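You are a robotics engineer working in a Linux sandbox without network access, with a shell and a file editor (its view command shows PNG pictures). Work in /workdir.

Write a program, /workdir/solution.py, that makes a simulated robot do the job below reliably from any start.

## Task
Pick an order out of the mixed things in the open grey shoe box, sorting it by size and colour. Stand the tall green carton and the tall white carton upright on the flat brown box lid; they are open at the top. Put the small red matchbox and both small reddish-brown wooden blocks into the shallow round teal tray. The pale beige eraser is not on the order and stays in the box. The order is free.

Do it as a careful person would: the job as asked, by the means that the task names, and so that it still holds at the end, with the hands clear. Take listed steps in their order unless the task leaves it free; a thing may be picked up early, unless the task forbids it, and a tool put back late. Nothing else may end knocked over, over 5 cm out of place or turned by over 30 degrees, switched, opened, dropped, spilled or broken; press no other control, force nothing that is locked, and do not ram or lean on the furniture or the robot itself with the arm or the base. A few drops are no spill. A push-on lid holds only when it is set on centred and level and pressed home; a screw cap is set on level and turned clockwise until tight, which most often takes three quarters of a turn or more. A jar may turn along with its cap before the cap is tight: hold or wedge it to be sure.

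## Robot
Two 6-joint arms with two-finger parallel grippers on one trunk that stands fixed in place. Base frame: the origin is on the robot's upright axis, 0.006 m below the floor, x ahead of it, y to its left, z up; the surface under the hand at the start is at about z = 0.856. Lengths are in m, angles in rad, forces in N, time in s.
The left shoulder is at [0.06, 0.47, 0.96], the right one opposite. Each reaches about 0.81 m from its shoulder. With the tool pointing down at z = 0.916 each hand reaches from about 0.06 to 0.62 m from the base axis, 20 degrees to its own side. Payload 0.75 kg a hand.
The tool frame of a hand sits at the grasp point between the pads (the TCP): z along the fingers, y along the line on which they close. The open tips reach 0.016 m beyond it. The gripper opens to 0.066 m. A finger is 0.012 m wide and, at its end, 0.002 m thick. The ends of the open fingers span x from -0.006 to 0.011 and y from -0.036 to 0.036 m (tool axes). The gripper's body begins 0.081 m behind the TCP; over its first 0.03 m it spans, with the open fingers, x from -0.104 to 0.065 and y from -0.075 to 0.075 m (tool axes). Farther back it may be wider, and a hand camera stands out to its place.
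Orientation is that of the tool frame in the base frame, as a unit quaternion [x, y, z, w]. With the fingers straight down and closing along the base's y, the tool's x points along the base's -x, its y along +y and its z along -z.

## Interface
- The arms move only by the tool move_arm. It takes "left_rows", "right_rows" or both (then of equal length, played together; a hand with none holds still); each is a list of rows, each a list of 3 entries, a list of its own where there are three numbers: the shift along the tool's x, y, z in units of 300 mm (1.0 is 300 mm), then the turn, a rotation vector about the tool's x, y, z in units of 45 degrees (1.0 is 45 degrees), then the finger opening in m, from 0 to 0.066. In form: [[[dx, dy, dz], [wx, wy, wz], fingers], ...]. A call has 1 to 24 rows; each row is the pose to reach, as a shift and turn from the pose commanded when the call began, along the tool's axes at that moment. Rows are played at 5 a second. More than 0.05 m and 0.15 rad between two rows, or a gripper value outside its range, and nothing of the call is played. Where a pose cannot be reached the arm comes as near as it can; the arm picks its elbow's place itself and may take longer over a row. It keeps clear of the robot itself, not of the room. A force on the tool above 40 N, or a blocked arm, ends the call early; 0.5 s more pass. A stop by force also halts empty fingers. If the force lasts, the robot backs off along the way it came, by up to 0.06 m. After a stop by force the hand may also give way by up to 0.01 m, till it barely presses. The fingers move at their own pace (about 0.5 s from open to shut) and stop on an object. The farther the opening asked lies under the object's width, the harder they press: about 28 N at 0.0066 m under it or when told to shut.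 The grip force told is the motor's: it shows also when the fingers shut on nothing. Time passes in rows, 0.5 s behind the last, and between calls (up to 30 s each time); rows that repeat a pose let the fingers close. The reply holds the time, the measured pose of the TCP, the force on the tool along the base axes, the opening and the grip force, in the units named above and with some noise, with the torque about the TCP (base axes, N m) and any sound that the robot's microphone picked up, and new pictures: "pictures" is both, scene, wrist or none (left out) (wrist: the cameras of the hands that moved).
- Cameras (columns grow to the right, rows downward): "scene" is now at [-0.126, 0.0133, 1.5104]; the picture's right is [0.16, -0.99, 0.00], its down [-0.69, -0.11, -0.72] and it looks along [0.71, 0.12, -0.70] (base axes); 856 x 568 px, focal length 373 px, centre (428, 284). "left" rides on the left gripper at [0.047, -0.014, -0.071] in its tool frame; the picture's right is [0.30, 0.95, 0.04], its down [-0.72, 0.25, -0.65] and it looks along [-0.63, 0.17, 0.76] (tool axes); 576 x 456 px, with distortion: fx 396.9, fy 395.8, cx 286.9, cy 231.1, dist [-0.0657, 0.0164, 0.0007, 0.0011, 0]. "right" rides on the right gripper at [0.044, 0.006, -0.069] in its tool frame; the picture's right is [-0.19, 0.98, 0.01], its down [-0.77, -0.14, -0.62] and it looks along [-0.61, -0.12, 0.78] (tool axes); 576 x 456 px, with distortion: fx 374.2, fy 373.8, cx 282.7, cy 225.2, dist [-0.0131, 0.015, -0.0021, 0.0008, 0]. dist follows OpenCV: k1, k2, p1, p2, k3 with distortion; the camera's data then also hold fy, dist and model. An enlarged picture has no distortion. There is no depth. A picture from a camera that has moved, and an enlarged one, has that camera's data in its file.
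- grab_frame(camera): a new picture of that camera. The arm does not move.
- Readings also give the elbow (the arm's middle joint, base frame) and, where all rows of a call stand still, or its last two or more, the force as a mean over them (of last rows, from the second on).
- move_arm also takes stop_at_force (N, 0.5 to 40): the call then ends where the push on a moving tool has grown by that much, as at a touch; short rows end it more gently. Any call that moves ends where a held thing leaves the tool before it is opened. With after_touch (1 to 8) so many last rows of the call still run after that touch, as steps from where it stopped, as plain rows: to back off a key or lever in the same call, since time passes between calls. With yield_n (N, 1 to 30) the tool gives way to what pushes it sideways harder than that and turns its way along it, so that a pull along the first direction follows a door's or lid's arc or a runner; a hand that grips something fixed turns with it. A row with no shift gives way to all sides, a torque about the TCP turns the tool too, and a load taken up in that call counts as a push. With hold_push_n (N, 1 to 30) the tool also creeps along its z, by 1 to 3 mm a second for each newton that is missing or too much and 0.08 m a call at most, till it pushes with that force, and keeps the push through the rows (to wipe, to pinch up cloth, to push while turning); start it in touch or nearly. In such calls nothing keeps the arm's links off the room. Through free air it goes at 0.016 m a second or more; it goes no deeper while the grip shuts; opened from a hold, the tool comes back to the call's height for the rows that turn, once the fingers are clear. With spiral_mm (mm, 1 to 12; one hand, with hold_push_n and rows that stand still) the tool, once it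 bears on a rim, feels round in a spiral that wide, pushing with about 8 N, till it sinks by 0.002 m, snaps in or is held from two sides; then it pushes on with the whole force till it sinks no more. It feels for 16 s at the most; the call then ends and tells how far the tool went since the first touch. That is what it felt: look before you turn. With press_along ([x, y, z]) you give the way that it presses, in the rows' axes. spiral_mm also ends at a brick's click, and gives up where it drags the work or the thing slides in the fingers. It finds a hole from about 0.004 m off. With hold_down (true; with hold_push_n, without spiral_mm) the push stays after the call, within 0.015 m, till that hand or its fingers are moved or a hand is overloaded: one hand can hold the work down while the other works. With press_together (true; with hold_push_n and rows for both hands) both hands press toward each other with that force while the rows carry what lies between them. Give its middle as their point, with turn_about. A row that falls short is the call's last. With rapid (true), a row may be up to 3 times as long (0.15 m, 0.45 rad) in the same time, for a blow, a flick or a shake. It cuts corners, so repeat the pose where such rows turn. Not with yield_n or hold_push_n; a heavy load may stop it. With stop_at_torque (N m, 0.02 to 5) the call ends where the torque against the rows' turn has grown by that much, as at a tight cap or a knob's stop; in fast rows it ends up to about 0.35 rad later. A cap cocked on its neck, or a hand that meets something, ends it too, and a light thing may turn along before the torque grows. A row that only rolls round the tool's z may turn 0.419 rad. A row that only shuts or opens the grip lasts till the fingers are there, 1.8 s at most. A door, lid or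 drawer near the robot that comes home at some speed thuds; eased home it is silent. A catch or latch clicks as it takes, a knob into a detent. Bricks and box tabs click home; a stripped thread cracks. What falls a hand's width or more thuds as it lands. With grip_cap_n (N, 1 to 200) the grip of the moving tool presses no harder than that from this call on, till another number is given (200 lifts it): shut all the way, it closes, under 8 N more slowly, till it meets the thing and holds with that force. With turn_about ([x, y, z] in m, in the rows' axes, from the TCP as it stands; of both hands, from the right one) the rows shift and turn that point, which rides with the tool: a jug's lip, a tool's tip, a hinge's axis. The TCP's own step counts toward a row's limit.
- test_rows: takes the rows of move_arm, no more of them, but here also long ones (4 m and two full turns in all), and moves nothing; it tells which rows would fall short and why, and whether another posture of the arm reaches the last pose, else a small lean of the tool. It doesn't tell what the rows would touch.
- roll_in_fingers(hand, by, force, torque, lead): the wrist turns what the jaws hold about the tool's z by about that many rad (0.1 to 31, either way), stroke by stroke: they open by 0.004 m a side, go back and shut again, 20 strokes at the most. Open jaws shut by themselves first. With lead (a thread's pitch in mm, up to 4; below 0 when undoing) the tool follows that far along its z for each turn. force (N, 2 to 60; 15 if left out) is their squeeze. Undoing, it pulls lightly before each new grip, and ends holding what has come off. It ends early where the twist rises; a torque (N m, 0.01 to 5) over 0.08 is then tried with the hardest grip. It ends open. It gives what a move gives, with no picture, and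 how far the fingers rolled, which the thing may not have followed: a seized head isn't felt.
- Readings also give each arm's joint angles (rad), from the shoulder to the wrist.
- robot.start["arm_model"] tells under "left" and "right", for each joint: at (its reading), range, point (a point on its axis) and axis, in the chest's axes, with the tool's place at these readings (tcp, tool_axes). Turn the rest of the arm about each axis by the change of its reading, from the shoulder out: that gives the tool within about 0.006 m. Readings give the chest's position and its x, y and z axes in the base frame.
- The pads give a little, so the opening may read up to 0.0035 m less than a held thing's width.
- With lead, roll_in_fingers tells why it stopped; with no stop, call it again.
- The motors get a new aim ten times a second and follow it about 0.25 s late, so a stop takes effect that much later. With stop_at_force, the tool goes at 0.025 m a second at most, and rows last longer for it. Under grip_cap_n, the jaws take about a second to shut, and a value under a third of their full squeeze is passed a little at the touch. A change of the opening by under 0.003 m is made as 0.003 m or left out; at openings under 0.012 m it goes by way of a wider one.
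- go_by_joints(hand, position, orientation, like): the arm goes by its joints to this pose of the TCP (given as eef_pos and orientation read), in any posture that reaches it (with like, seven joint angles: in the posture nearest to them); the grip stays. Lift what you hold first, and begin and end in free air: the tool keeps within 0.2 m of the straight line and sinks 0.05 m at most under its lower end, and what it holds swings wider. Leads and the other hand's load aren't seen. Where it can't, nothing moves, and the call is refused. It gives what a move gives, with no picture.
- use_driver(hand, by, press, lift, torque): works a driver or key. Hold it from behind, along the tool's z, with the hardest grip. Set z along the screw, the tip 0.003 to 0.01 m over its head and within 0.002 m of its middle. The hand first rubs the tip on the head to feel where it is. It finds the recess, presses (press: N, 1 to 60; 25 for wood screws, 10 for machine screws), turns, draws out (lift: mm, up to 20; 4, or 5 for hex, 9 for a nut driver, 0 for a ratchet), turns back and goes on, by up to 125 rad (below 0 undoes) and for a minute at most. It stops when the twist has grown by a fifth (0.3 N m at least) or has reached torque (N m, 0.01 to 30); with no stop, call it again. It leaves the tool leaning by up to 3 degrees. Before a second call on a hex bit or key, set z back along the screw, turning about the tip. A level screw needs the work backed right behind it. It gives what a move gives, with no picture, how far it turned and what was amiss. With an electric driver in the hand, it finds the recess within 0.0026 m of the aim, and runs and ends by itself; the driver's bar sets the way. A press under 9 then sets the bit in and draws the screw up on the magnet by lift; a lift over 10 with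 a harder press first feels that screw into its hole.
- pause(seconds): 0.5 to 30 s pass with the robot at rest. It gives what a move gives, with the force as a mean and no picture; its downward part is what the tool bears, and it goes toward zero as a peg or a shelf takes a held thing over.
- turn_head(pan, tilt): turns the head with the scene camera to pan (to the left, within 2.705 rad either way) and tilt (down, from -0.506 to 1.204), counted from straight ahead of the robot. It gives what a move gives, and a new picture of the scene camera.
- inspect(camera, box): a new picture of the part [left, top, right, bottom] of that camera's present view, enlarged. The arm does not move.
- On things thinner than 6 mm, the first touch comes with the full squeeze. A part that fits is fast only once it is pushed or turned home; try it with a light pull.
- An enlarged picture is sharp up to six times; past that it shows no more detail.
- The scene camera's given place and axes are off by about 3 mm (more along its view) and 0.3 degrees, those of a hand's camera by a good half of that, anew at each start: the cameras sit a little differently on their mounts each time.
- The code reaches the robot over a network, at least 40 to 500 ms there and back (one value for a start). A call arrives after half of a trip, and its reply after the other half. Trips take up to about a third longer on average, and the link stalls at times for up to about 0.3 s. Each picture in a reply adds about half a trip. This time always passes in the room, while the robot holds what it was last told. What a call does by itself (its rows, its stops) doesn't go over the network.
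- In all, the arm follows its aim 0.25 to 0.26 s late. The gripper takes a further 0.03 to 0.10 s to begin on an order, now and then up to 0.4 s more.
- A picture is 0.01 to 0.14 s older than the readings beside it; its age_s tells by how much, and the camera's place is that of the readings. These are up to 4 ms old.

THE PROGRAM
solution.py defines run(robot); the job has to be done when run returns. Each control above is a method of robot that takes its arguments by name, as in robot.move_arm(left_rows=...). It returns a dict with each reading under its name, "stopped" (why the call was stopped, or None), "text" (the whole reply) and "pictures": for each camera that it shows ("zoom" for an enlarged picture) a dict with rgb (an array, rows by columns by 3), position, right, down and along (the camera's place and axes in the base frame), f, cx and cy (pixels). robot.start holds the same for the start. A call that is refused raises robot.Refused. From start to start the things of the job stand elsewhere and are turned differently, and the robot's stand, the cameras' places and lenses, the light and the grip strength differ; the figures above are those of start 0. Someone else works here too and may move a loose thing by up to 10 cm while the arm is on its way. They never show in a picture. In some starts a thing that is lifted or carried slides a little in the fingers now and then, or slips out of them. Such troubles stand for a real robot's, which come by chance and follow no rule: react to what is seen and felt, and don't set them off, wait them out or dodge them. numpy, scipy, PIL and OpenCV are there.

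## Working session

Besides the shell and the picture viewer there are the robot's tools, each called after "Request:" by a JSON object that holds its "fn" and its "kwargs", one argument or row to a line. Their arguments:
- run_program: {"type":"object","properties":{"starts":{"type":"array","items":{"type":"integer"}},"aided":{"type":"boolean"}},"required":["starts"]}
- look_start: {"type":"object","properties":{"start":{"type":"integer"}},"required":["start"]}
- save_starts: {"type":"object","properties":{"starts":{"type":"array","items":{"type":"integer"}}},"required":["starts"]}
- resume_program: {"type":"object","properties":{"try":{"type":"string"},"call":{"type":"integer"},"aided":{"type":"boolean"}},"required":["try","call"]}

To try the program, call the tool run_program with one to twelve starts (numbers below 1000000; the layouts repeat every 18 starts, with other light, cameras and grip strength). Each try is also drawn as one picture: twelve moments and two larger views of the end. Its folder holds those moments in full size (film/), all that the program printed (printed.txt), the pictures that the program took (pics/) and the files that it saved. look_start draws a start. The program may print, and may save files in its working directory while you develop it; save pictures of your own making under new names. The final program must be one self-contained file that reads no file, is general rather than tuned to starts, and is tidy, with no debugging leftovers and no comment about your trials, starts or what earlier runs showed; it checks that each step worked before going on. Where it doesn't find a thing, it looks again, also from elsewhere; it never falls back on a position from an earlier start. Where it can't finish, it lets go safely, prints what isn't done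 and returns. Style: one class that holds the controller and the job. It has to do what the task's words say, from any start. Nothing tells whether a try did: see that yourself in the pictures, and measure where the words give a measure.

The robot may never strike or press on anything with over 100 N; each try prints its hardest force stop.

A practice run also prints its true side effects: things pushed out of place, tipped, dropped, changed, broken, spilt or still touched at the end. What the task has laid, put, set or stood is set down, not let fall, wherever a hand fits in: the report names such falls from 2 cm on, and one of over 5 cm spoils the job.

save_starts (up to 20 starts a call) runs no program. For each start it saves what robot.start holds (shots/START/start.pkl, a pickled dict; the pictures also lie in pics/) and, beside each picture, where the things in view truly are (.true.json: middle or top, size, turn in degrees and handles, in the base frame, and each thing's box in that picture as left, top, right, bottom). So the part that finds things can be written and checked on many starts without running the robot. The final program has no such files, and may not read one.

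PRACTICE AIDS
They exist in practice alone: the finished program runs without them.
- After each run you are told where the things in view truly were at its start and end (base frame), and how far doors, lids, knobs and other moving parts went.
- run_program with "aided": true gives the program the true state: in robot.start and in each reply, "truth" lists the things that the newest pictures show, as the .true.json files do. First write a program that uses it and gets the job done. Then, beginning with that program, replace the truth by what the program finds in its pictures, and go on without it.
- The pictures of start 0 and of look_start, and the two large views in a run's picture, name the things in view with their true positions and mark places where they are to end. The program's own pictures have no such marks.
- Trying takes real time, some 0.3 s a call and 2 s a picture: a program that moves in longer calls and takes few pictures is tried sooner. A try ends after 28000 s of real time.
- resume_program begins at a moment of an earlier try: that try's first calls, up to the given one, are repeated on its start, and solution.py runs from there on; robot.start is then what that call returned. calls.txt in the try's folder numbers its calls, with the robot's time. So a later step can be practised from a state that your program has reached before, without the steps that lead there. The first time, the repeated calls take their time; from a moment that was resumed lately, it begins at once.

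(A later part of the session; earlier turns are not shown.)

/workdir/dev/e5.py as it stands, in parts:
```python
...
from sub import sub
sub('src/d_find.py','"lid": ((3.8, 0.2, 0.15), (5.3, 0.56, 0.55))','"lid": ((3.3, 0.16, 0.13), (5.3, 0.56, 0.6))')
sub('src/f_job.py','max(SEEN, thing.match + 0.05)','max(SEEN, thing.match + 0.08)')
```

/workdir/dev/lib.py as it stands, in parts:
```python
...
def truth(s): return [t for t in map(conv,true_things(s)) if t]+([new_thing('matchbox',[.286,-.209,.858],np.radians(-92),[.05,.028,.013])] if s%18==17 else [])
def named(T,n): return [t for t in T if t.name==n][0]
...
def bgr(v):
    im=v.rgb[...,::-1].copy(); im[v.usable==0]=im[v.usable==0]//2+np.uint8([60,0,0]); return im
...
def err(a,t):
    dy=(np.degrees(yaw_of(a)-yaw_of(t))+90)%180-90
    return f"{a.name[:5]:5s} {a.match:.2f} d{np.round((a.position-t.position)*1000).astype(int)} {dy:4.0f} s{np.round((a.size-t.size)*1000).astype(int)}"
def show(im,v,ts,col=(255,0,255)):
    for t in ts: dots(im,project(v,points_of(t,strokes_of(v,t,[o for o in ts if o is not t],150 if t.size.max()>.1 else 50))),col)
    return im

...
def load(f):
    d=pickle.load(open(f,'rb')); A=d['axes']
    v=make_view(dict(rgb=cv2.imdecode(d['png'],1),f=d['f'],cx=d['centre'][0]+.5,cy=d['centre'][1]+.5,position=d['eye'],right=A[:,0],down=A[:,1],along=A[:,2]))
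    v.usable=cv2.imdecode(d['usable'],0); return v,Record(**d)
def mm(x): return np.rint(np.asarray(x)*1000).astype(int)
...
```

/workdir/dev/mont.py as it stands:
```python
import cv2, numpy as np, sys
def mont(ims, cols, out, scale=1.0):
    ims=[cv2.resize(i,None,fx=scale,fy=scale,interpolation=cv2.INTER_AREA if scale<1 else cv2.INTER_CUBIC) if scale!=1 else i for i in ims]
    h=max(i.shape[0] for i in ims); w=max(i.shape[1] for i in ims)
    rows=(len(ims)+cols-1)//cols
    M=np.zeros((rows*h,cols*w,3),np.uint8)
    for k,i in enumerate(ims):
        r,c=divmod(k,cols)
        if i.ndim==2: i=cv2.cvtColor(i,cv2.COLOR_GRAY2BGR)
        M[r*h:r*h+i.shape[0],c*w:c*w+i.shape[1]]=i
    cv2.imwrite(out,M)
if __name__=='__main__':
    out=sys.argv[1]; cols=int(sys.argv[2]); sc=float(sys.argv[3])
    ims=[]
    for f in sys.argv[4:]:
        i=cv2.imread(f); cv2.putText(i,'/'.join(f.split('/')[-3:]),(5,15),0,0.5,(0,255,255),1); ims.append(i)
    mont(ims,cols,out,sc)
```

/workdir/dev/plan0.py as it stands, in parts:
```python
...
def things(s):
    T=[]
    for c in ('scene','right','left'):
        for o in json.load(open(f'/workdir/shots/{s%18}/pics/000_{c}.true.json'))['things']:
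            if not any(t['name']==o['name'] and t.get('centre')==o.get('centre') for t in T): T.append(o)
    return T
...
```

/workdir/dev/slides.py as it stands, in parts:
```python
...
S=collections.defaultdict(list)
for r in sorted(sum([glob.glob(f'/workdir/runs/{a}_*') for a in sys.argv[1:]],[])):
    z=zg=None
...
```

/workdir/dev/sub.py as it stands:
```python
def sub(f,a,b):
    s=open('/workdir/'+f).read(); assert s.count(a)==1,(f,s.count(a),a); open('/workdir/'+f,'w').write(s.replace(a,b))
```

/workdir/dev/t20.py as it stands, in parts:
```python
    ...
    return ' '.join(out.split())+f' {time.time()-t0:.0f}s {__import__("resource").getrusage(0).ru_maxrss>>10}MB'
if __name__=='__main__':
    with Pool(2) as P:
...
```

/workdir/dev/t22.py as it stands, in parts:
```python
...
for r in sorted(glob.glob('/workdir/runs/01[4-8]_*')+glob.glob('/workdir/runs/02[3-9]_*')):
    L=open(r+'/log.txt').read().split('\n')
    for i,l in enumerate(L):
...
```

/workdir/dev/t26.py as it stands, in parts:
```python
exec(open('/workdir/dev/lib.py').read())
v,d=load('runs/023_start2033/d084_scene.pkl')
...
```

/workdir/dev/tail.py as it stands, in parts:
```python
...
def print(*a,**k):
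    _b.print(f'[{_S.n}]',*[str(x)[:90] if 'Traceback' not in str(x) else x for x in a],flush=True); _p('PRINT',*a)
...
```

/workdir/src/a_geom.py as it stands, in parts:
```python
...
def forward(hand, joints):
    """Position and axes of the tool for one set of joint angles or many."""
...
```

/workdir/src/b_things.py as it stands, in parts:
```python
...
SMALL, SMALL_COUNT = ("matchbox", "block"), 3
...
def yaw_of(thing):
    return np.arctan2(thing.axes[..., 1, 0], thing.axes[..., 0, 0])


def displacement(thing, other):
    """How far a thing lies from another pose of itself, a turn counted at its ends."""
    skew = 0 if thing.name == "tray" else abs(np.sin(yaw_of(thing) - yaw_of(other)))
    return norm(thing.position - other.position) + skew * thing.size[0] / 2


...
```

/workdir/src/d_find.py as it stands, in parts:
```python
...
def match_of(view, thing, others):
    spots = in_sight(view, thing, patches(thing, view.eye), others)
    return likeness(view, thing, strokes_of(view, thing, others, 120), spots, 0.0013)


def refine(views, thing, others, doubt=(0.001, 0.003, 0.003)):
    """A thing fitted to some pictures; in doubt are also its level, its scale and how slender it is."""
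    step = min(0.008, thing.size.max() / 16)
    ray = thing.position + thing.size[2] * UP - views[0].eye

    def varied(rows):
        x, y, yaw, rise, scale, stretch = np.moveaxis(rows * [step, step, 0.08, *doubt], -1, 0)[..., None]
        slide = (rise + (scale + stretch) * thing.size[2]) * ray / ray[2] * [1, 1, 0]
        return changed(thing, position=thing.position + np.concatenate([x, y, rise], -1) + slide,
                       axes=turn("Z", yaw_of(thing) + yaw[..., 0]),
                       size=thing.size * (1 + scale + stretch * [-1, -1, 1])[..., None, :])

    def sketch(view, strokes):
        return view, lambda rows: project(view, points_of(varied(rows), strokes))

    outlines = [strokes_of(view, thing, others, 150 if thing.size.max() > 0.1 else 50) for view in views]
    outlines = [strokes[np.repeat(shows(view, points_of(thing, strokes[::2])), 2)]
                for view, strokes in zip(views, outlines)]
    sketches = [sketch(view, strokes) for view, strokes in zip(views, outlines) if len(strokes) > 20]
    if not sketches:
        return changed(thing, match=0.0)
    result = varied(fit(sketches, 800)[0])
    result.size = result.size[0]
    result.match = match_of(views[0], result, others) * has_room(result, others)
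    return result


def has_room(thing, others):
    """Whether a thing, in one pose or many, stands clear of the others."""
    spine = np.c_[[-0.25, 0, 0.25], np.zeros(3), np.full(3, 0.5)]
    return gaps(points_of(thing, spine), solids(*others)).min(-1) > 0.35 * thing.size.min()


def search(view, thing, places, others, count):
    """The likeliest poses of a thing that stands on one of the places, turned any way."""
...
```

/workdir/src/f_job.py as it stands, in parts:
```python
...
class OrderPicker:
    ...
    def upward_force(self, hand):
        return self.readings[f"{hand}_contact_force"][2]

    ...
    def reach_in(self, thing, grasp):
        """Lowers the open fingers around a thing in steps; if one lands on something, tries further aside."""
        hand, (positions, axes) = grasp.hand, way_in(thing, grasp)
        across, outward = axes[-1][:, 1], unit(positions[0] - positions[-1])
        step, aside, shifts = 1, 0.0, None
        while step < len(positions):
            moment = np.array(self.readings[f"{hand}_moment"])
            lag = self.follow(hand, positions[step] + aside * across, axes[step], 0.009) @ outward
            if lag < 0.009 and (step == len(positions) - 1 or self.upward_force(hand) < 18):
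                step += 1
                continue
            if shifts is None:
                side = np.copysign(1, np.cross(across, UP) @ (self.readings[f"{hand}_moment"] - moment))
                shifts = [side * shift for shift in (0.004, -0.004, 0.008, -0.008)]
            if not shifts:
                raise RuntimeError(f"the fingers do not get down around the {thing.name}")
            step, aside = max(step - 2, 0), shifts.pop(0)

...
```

```bash
cd /workdir && cat > dev/drift.py <<'EOF'
# box pose (scene camera fit) after each move
exec(open('/workdir/dev/lib.py').read())
import re
from multiprocessing import Pool
def one(r):
    L=open(r+'/log.txt').read().split('\n'); out=[]; last=None; plan=''
    for i,l in enumerate(L):
        if 'PLAN' in l: plan=re.sub(r' off.*->',' ->',l.split('PLAN')[1])+'@'+l[1:4]
        if ('around' in l and 'anchor' in L[i-1]) or 'survey box' in l:
            f=f'{r}/d{int(l[1:4])+("survey" in l):03d}_scene.pkl'
            try: v,d=load(f)
            except Exception: continue
            b=refine([v],last or d.things['box'],[t for t in d.things.values() if t.name!='box'],(1e-4,0,0))
            if last is not None and displacement(b,last)>.005: out.append(f'{r.split("start")[1]} {mm(b.position-last.position)[:2]} y{np.degrees(yaw_of(b)-yaw_of(last)):.1f} belief{mm(d.things["box"].position-b.position)[:2]} {plan}')
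            last=b
    return out
if __name__=='__main__':
    for o in Pool(2).map(one,sorted(sum([glob.glob(f'/workdir/runs/{a}_*') for a in sys.argv[1:]],[]))):
        for l in o: print(l)
EOF
OMP_NUM_THREADS=1 python dev/drift.py 026 027
```

```text
2006 [-1  9] y0.0 belief[0 0]  0.1 right block g0.0 w29/51 [ 0  0 -8] -> tray[ 441 -366  849] tw30@ 84
2006 [3 7] y0.9 belief[0 0]  2.2 right block g1.8 w47/66 [ 70   0 -32] -> tray[ 382 -404  849] tw30@149
2014 [4 2] y0.8 belief[0 0]  0.3 right block g0.0 w29/51 [180   0  -8] -> tray[ 401 -460  856] tw0@142
2014 [ 0 -5] y0.5 belief[0 5]  0.6 right block g0.2 w49/66 [-90   5 -16] -> tray[ 401 -387  856] tw-30@173
3000 [-1 -6] y-0.4 belief[0 0]  0.1 right block g0.1 w31/53 [180   0  16] -> tray[ 358 -446  855] tw-15@128
3003 [0 6] y-0.0 belief[0 0]  0.5 right block g0.4 w50/66 [ 90   5 -16] -> tray[ 484 -364  850] tw-30@ 85
3003 [-2 15] y-0.5 belief[  0 -12]  3.3 left matchbox g0.7 w49/66 [-90   5 -16] -> box[410   4 851] tw75@146
3005 [ 4 -6] y0.2 belief[0 0]  0.1 right block g0.1 w29/51 [ 0 -5 -8] -> tray[ 368 -472  860] tw15@ 85
3009 [0 6] y0.6 belief[0 0]  0.6 right block g0.2 w49/66 [ 90   0 -24] -> tray[ 319 -506  861] tw60@196
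3010 [2 6] y-0.0 belief[0 0]  0.0 right block g0.0 w46/66 [90  0  8] -> tray[ 403 -385  847] tw0@127
3004 [-1 -8] y-0.7 belief[0 0]  0.2 right matchbox g0.2 w30/52 [180   0  24] -> tray[ 469 -424  849] tw0@118
3004 [ 0 -4] y0.3 belief[0 0]  0.5 right block g0.2 w48/66 [-90   5 -16] -> tray[ 412 -389  849] tw-45@185
3006 [-7  0] y-0.8 belief[0 0]  0.5 right matchbox g0.5 w30/52 [170   0 -16] -> tray[ 473 -328  861] tw-30@ 86
3011 [ 3 -4] y-0.6 belief[0 0]  1.7 right matchbox g1.2 w28/50 [180   5  32] -> tray[ 355 -328  850] tw-45@172
3012 [-4 -9] y-0.0 belief[0 0]  0.0 right block g0.0 w30/52 [180   0  -8] -> tray[ 478 -452  851] tw0@120
3013 [-1 -5] y0.5 belief[0 0]  0.4 right block g0.1 w49/66 [-90   0 -16] -> tray[ 338 -399  855] tw-30@150
3014 [ 3 23] y-1.7 belief[ -3 -24]  1.3 right matchbox g1.0 w54/66 [ 90  -5 -16] -> tray[ 378 -327  852] tw0@119
3016 [ 3 11] y0.8 belief[0 0]  0.2 right block g0.2 w28/50 [180  -5  24] -> tray[ 454 -375  856] tw0@115
3016 [1 8] y-0.3 belief[0 0]  0.4 right block g0.1 w46/66 [ 90   0 -16] -> tray[ 395 -339  855] tw-15@148
3017 [-1 -7] y-0.1 belief[0 1]  0.1 right block g0.1 w47/66 [90  0 -8] -> tray[ 414 -436  863] tw-15@ 81
3017 [ 6 -1] y-1.1 belief[0 1]  0.3 right block g0.0 w47/66 [-90   0   0] -> tray[ 351 -399  863] tw0@122
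```

```bash
cd /workdir && cat > dev/t27.py <<'EOF'
exec(open('/workdir/dev/lib.py').read())
import re,collections
S=collections.defaultdict(list); rel=[]
for r in sorted(glob.glob('runs/01[5-8]_*')+glob.glob('runs/02[367]_*')+glob.glob('runs/02[89]_*')+glob.glob('runs/03*')):
    try: L=open(r+'/log.txt').read().split('\n')
    except Exception: continue
    for i,l in enumerate(L):
        if 'PLAN' in l and 'none' not in l:
            name=l.split('PLAN')[1].split()[2]; w,o=map(int,re.search(r'w(\d+)/(\d+)',l).groups()); ang=re.search(r'/\d+ \[(.*?)\]',l)[1].split()
        m=re.search(r'fingers (\w+) 0 ([\d.]+)',l)
        if m and name in SMALL and o:
            k=[re.search(r'\[([^\[]*?)\] lag \[(.*?)\] F \[(.*?)\]',x) for x in L[i-2:i]]
            if not all(k): continue
            lag=[int(x[2].split()[2]) for x in k]; z=[int(x[1].split()[2]) for x in k]
            ok=abs(float(m[2])*1000-w)<10
            S[name,ok,o-w<16].append(lag[1])
            if not ok or lag[1]>=5: print(r[5:],l[1:4],name,'ok' if ok else 'MISS',w,o,ang,'lag',lag,'dz',z[1]-z[0],'Fz',[x[3].split()[2] for x in k])
for k in sorted(S): print(k,len(S[k]),sorted(collections.Counter(S[k]).items()))
for r in sorted(glob.glob('runs/02[67]_*')):
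    M=pickle.load(open(r+'/moves.pkl','rb'))
    for a,b,c in zip(M,M[1:],M[2:]):
        if b['opening']==0 and c['opening']>0 and b['w']>.007: rel.append((a['laden'],(forward(b['hand'],b['q'])[0]-forward(a['hand'],a['q'])[0])[2]))
for f in (0,1): print('relief rise laden',f,sorted(collections.Counter(mm([x for l,x in rel if l==f]).tolist()).items()))
EOF
python dev/t27.py
```

```text
017_start87 202 block ok 30 52 ['0', '5', '-16'] lag [-1, 5] dz -3 Fz ['6', '15']
018_start1014 160 block MISS 50 66 ['90', '0', '-24'] lag [0, -1] dz -10 Fz ['6', '4']
018_start1016 173 matchbox MISS 31 44 ['180', '-15', '-16'] lag [0, 5] dz -2 Fz ['4', '17']
023_start2015 225 block MISS 49 66 ['90', '5', '24'] lag [0, 1] dz -8 Fz ['6', '6']
026_start2006 159 block ok 47 66 ['70', '0', '-32'] lag [-1, 6] dz -2 Fz ['3', '6']
026_start3003 159 matchbox MISS 49 66 ['-90', '5', '-16'] lag [0, 7] dz 0 Fz ['1', '7']
027_start3006 157 block ok 28 50 ['20', '15', '-32'] lag [0, 5] dz -3 Fz ['5', '4']
027_start3014 130 matchbox MISS 54 66 ['90', '-5', '-16'] lag [1, 8] dz -1 Fz ['3', '6']
('block', False, False) 2 [(-1, 1), (1, 1)]
('block', True, False) 114 [(-3, 1), (-2, 4), (-1, 18), (0, 30), (1, 29), (2, 17), (3, 6), (4, 6), (5, 2), (6, 1)]
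('block', True, True) 15 [(-1, 3), (0, 5), (1, 4), (2, 2), (3, 1)]
('matchbox', False, False) 1 [(7, 1)]
('matchbox', False, True) 2 [(5, 1), (8, 1)]
('matchbox', True, False) 47 [(-2, 1), (-1, 10), (0, 15), (1, 9), (2, 4), (3, 6), (4, 2)]
('matchbox', True, True) 19 [(-2, 2), (-1, 8), (0, 5), (1, 3), (4, 1)]
relief rise laden 0 [(1, 8), (2, 24), (3, 21), (4, 18), (5, 2)]
relief rise laden 1 [(-1, 3), (0, 41), (1, 16)]
```

```bash
cd /workdir && for s in 3008 3002 3015; do grep -E "survey (green|white|box)|measured|calibrated|again (green|white)" runs/027_start$s/log.txt | cut -c1-130 | head -9;  grep -E "align" runs/027_start$s/log.txt | head -3; done; ls runs/027_start3008 | grep -E "^[vd]0[01]"; cat > /tmp/a.py <<'EOF'
exec(open('/workdir/dev/lib.py').read())
for s in (3008,3002):
    v,_=load(f'runs/027_start{s}/d013_scene.pkl'); _,d=load(f'runs/027_start{s}/d021_left.pkl')
    cv2.imwrite(f'/tmp/s{s}.jpg',show(bgr(v),v,list(d.things.values())))
    T=truth(s%18); print(err(d.things['green carton'],named(T,'green carton')), err(d.things['box'],named(T,'box')))
EOF
python /tmp/a.py; python dev/mont.py /tmp/m.jpg 2 0.8 /tmp/s3008.jpg /tmp/s3002.jpg runs/027_start3017/v119_around.jpg runs/027_start3008/v017_cal0.jpg
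```

```text
[ 12  18] survey box[ 374 -128  841] y2 s[220 320 120] m0.84
[ 12  18] survey green carton[357 -11 845] y-4 s[122  57 192] m0.88
[ 12  18] survey white carton[377 -91 845] y2 s[121  51 180] m0.76
[ 17  33] calibrated left [-8  1 -2 -7 20 23  0 -1  2]
[ 17  33] measured green carton[362 -11 845] y-4 s[127  59 184] m0.62
[ 17  33] measured white carton[378 -91 844] y2 s[120  50 181] m0.77
[ 21  52] again green carton[362 -11 845] y-4 s[128  59 185] m0.77 shift [0 0 0]
[ 54 129] calibrated right [ -17    3    4   12   35 -103    6    1   -4]
[ 58 143] again white carton[378 -92 844] y2 s[120  50 180] m0.80 shift [ 0 -1 -1]
[ 15  29]   align [ 6  2 -3 17  9 23] 0.68
[ 17  33]   align [ 0  1  2 -5 13  0] 0.66
[ 21  52]   align [ -2   0  -1  -9   3 -10] 0.72
[ 12  17] survey box[ 367 -137  838] y-5 s[220 320 120] m0.79
[ 12  17] survey green carton[375 -18 842] y-12 s[119  55 186] m0.76
[ 12  17] survey white carton[371 -98 842] y-2 s[115  48 175] m0.73
[ 17  31] calibrated left [ -3   3   0   3 -26  13  -3  -2   0]
[ 17  31] measured green carton[363 -17 843] y-13 s[115  53 193] m0.63
[ 17  31] measured white carton[377 -99 842] y-2 s[114  48 175] m0.70
[ 21  49] again green carton[366 -18 843] y-13 s[115  53 193] m0.78 shift [ 3 -1  0]
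[ 52 117] calibrated right [ -4  16   9 -14  -2 -29   0   0  -2]
[ 56 132] again white carton[377 -97 841] y-3 s[113  48 175] m0.77 shift [ 0  2 -1]
[ 15  27]   align [  3  -1   2 -20  -1  26] 0.66
[ 17  31]   align [-1 -4 -1  8  4  5] 0.76
[ 21  49]   align [-1  0  0 -1 -5 -3] 0.73
[ 12  17] survey box[394  10 843] y7 s[220 320 120] m0.81
[ 12  17] survey green carton[381 130 847] y2 s[128  59 196] m0.81
[ 12  17] survey white carton[390  43 847] y20 s[109  46 165] m0.80
[ 17  30] calibrated left [-14   1  -3  33  44 -92   2   5   4]
[ 17  30] measured green carton[383 130 847] y2 s[128  59 192] m0.76
[ 17  30] measured white carton[392  43 846] y20 s[110  46 162] m0.80
[ 21  48] again green carton[382 129 849] y2 s[129  59 193] m0.79 shift [-1 -1  2]
[ 49 110] again white carton[390  42 847] y19 s[110  46 163] m0.80 shift [-2 -1  1]
[ 80 175] calibrated right [ 18  -1   1 -53  -1   7  -2   2   0]
[ 15  26]   align [ -1   7  -3  44 -10 -78] 0.54
[ 17  30]   align [  3   5   4 -16   4  -2] 0.73
[ 21  48]   align [-1  0 -4 -7  9  0] 0.61
d010_scene.pkl
d011_scene.pkl
d012_scene.pkl
d013_scene.pkl
d015_left.pkl
d017_left.pkl
v017_cal0.jpg
v017_cal1.jpg
green 0.62 d[-1 -1  0]    1 s[-1  0  2] box   0.84 d[3 1 0]   -1 s[0 0 0]
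green 0.63 d[ 3 -1 -6]   -0 s[-4 -2  1] box   0.79 d[ 6  1 -7]    0 s[0 0 0]
```

View /tmp/m.jpg

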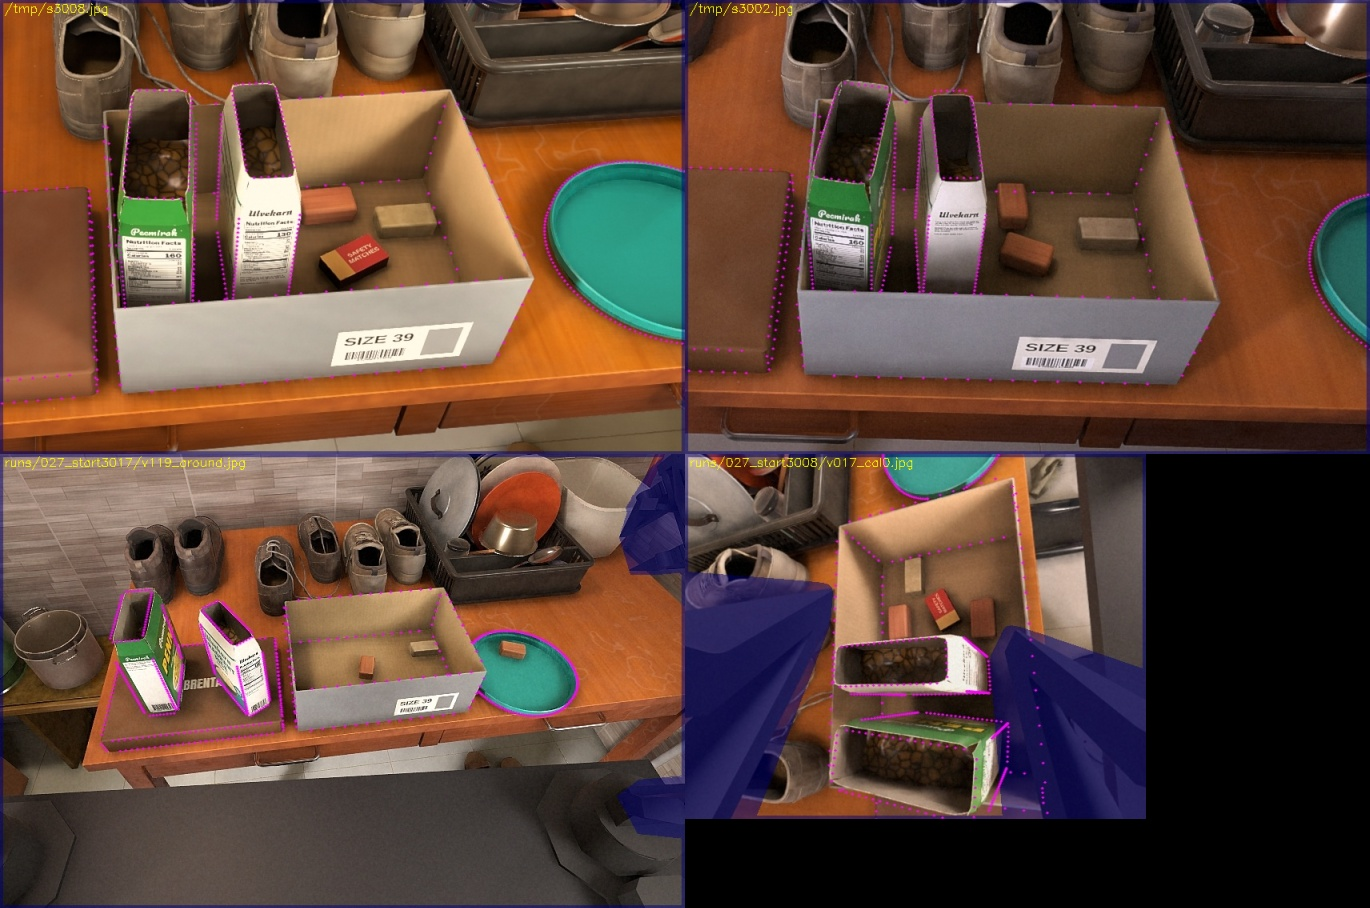

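```bash
cd /workdir && python - <<'EOF'
import sys; sys.path.insert(0,'dev')
from sub import sub
sub('src/d_find.py','''    result.match = match_of(views[0], result, others) * has_room(result, others)
''','''    result.match = max(match_of(view, result, others) for view in views) * has_room(result, others)
''')
sub('src/f_job.py','''            if lag < 0.009 and (step == len(positions) - 1 or self.upward_force(hand) < 18):
                step += 1
''','''            blocked = self.upward_force(hand) > 18 if step < len(positions) - 1 else lag > 0.42 * thing.size[2]
            if lag < 0.009 and not blocked:
                step += 1
''')
EOF
bash dev/build.sh; cp solution.py dev/solution_028.py; awk 'length>120' src/*.py | wc -l
grep -h -A8 "DRAG" runs/02[0-3]_*/log.txt | head -0; for f in $(grep -l DRAG runs/02*/log.txt); do echo $f; grep -B3 -E "fingers \w+ 0 0.00" $f | cut -c1-90 | head -4; done; cat start0/pics/000_scene.json | head -c 600; ls start0/pics shots/0 shots/0/pics 2>/dev/null | head -30
```

```text
1711 solution.py
0
runs/020_start1016/log.txt
runs/022_start1016/log.txt
[ 14 454]   l [312 135 983] lag [-1  0  1] F [1 0 6] M 0.24 w 40
[ 15 456]   l [312 135 973] lag [-1  0  1] F [1 1 6] M 0.27 w 40
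[ 16 457]   l [313 134 963] lag [ 0 -1  1] F [3 1 6] M 0.33 w 40
[ 17 461]   fingers left 0 0.0025 13.4
runs/023_start2033/log.txt
[140 450]   l [236 -65 990] lag [-1 -1  0] F [ 1 -2  7] M -0.18 w 39
[141 451]   l [235 -64 981] lag [-2  0  0] F [ 1 -3  7] M -0.13 w 39
[142 453]   l [237 -64 973] lag [0 0 2] F [ 1 -2  6] M -0.23 w 39
[143 456]   fingers left 0 0.0026 12.1
{"position": [-0.126, 0.0133, 1.5104], "right": [0.1616, -0.9869, 0.0], "down": [-0.6859, -0.1123, -0.7189], "along": [0.7095, 0.1162, -0.6951], "f": 373.2, "cx": 428.0, "cy": 284.0, "age_s": 0.101}shots/0:
pics
start.pkl

shots/0/pics:
000_left.json
000_left.png
000_left.true.json
000_right.json
000_right.png
000_right.true.json
000_scene.json
000_scene.png
000_scene.true.json

start0/pics:
000_left.json
000_left.png
000_right.json
000_right.png
000_scene.json
000_scene.png
```

View /workdir/runs/027_start3017/film.png

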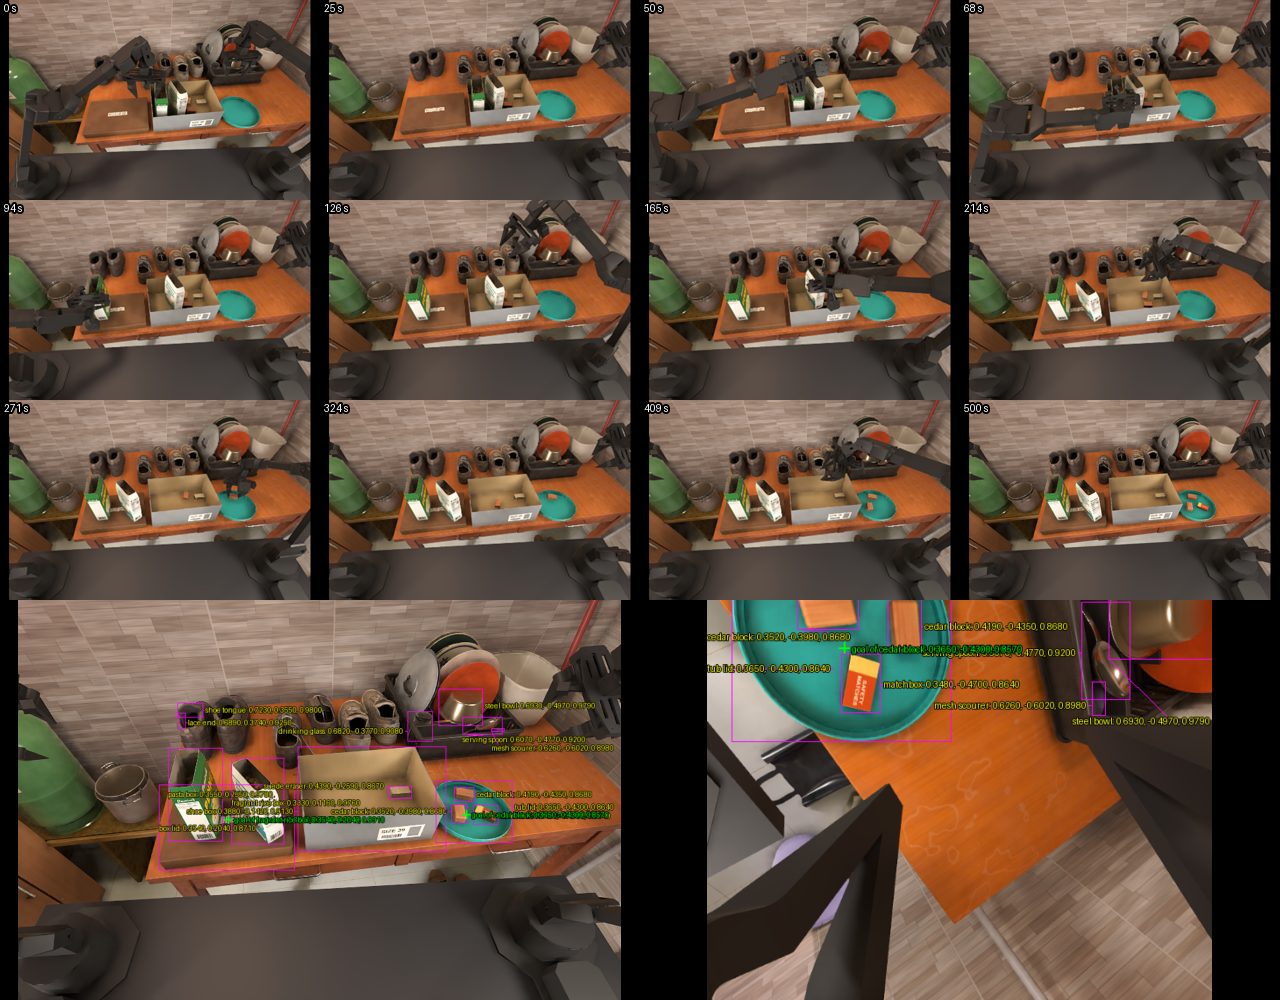

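```bash
cd /workdir && python - <<'EOF'
import json
d=json.load(open('shots/0/pics/000_scene.true.json'))
d=d if isinstance(d,list) else d.get('things',d)
for o in d:
    if 'goal' in json.dumps(o) or 'box lid' in json.dumps(o): print(json.dumps(o)[:300])
EOF
```

```text
{"name": "box lid", "centre": [0.448, 0.361, 0.874], "size": [0.309, 0.209, 0.036], "yaw": -94.0, "tilt": 0, "foot_top_z": [0.856, 0.891], "box": [235, 251, 390, 344]}
```

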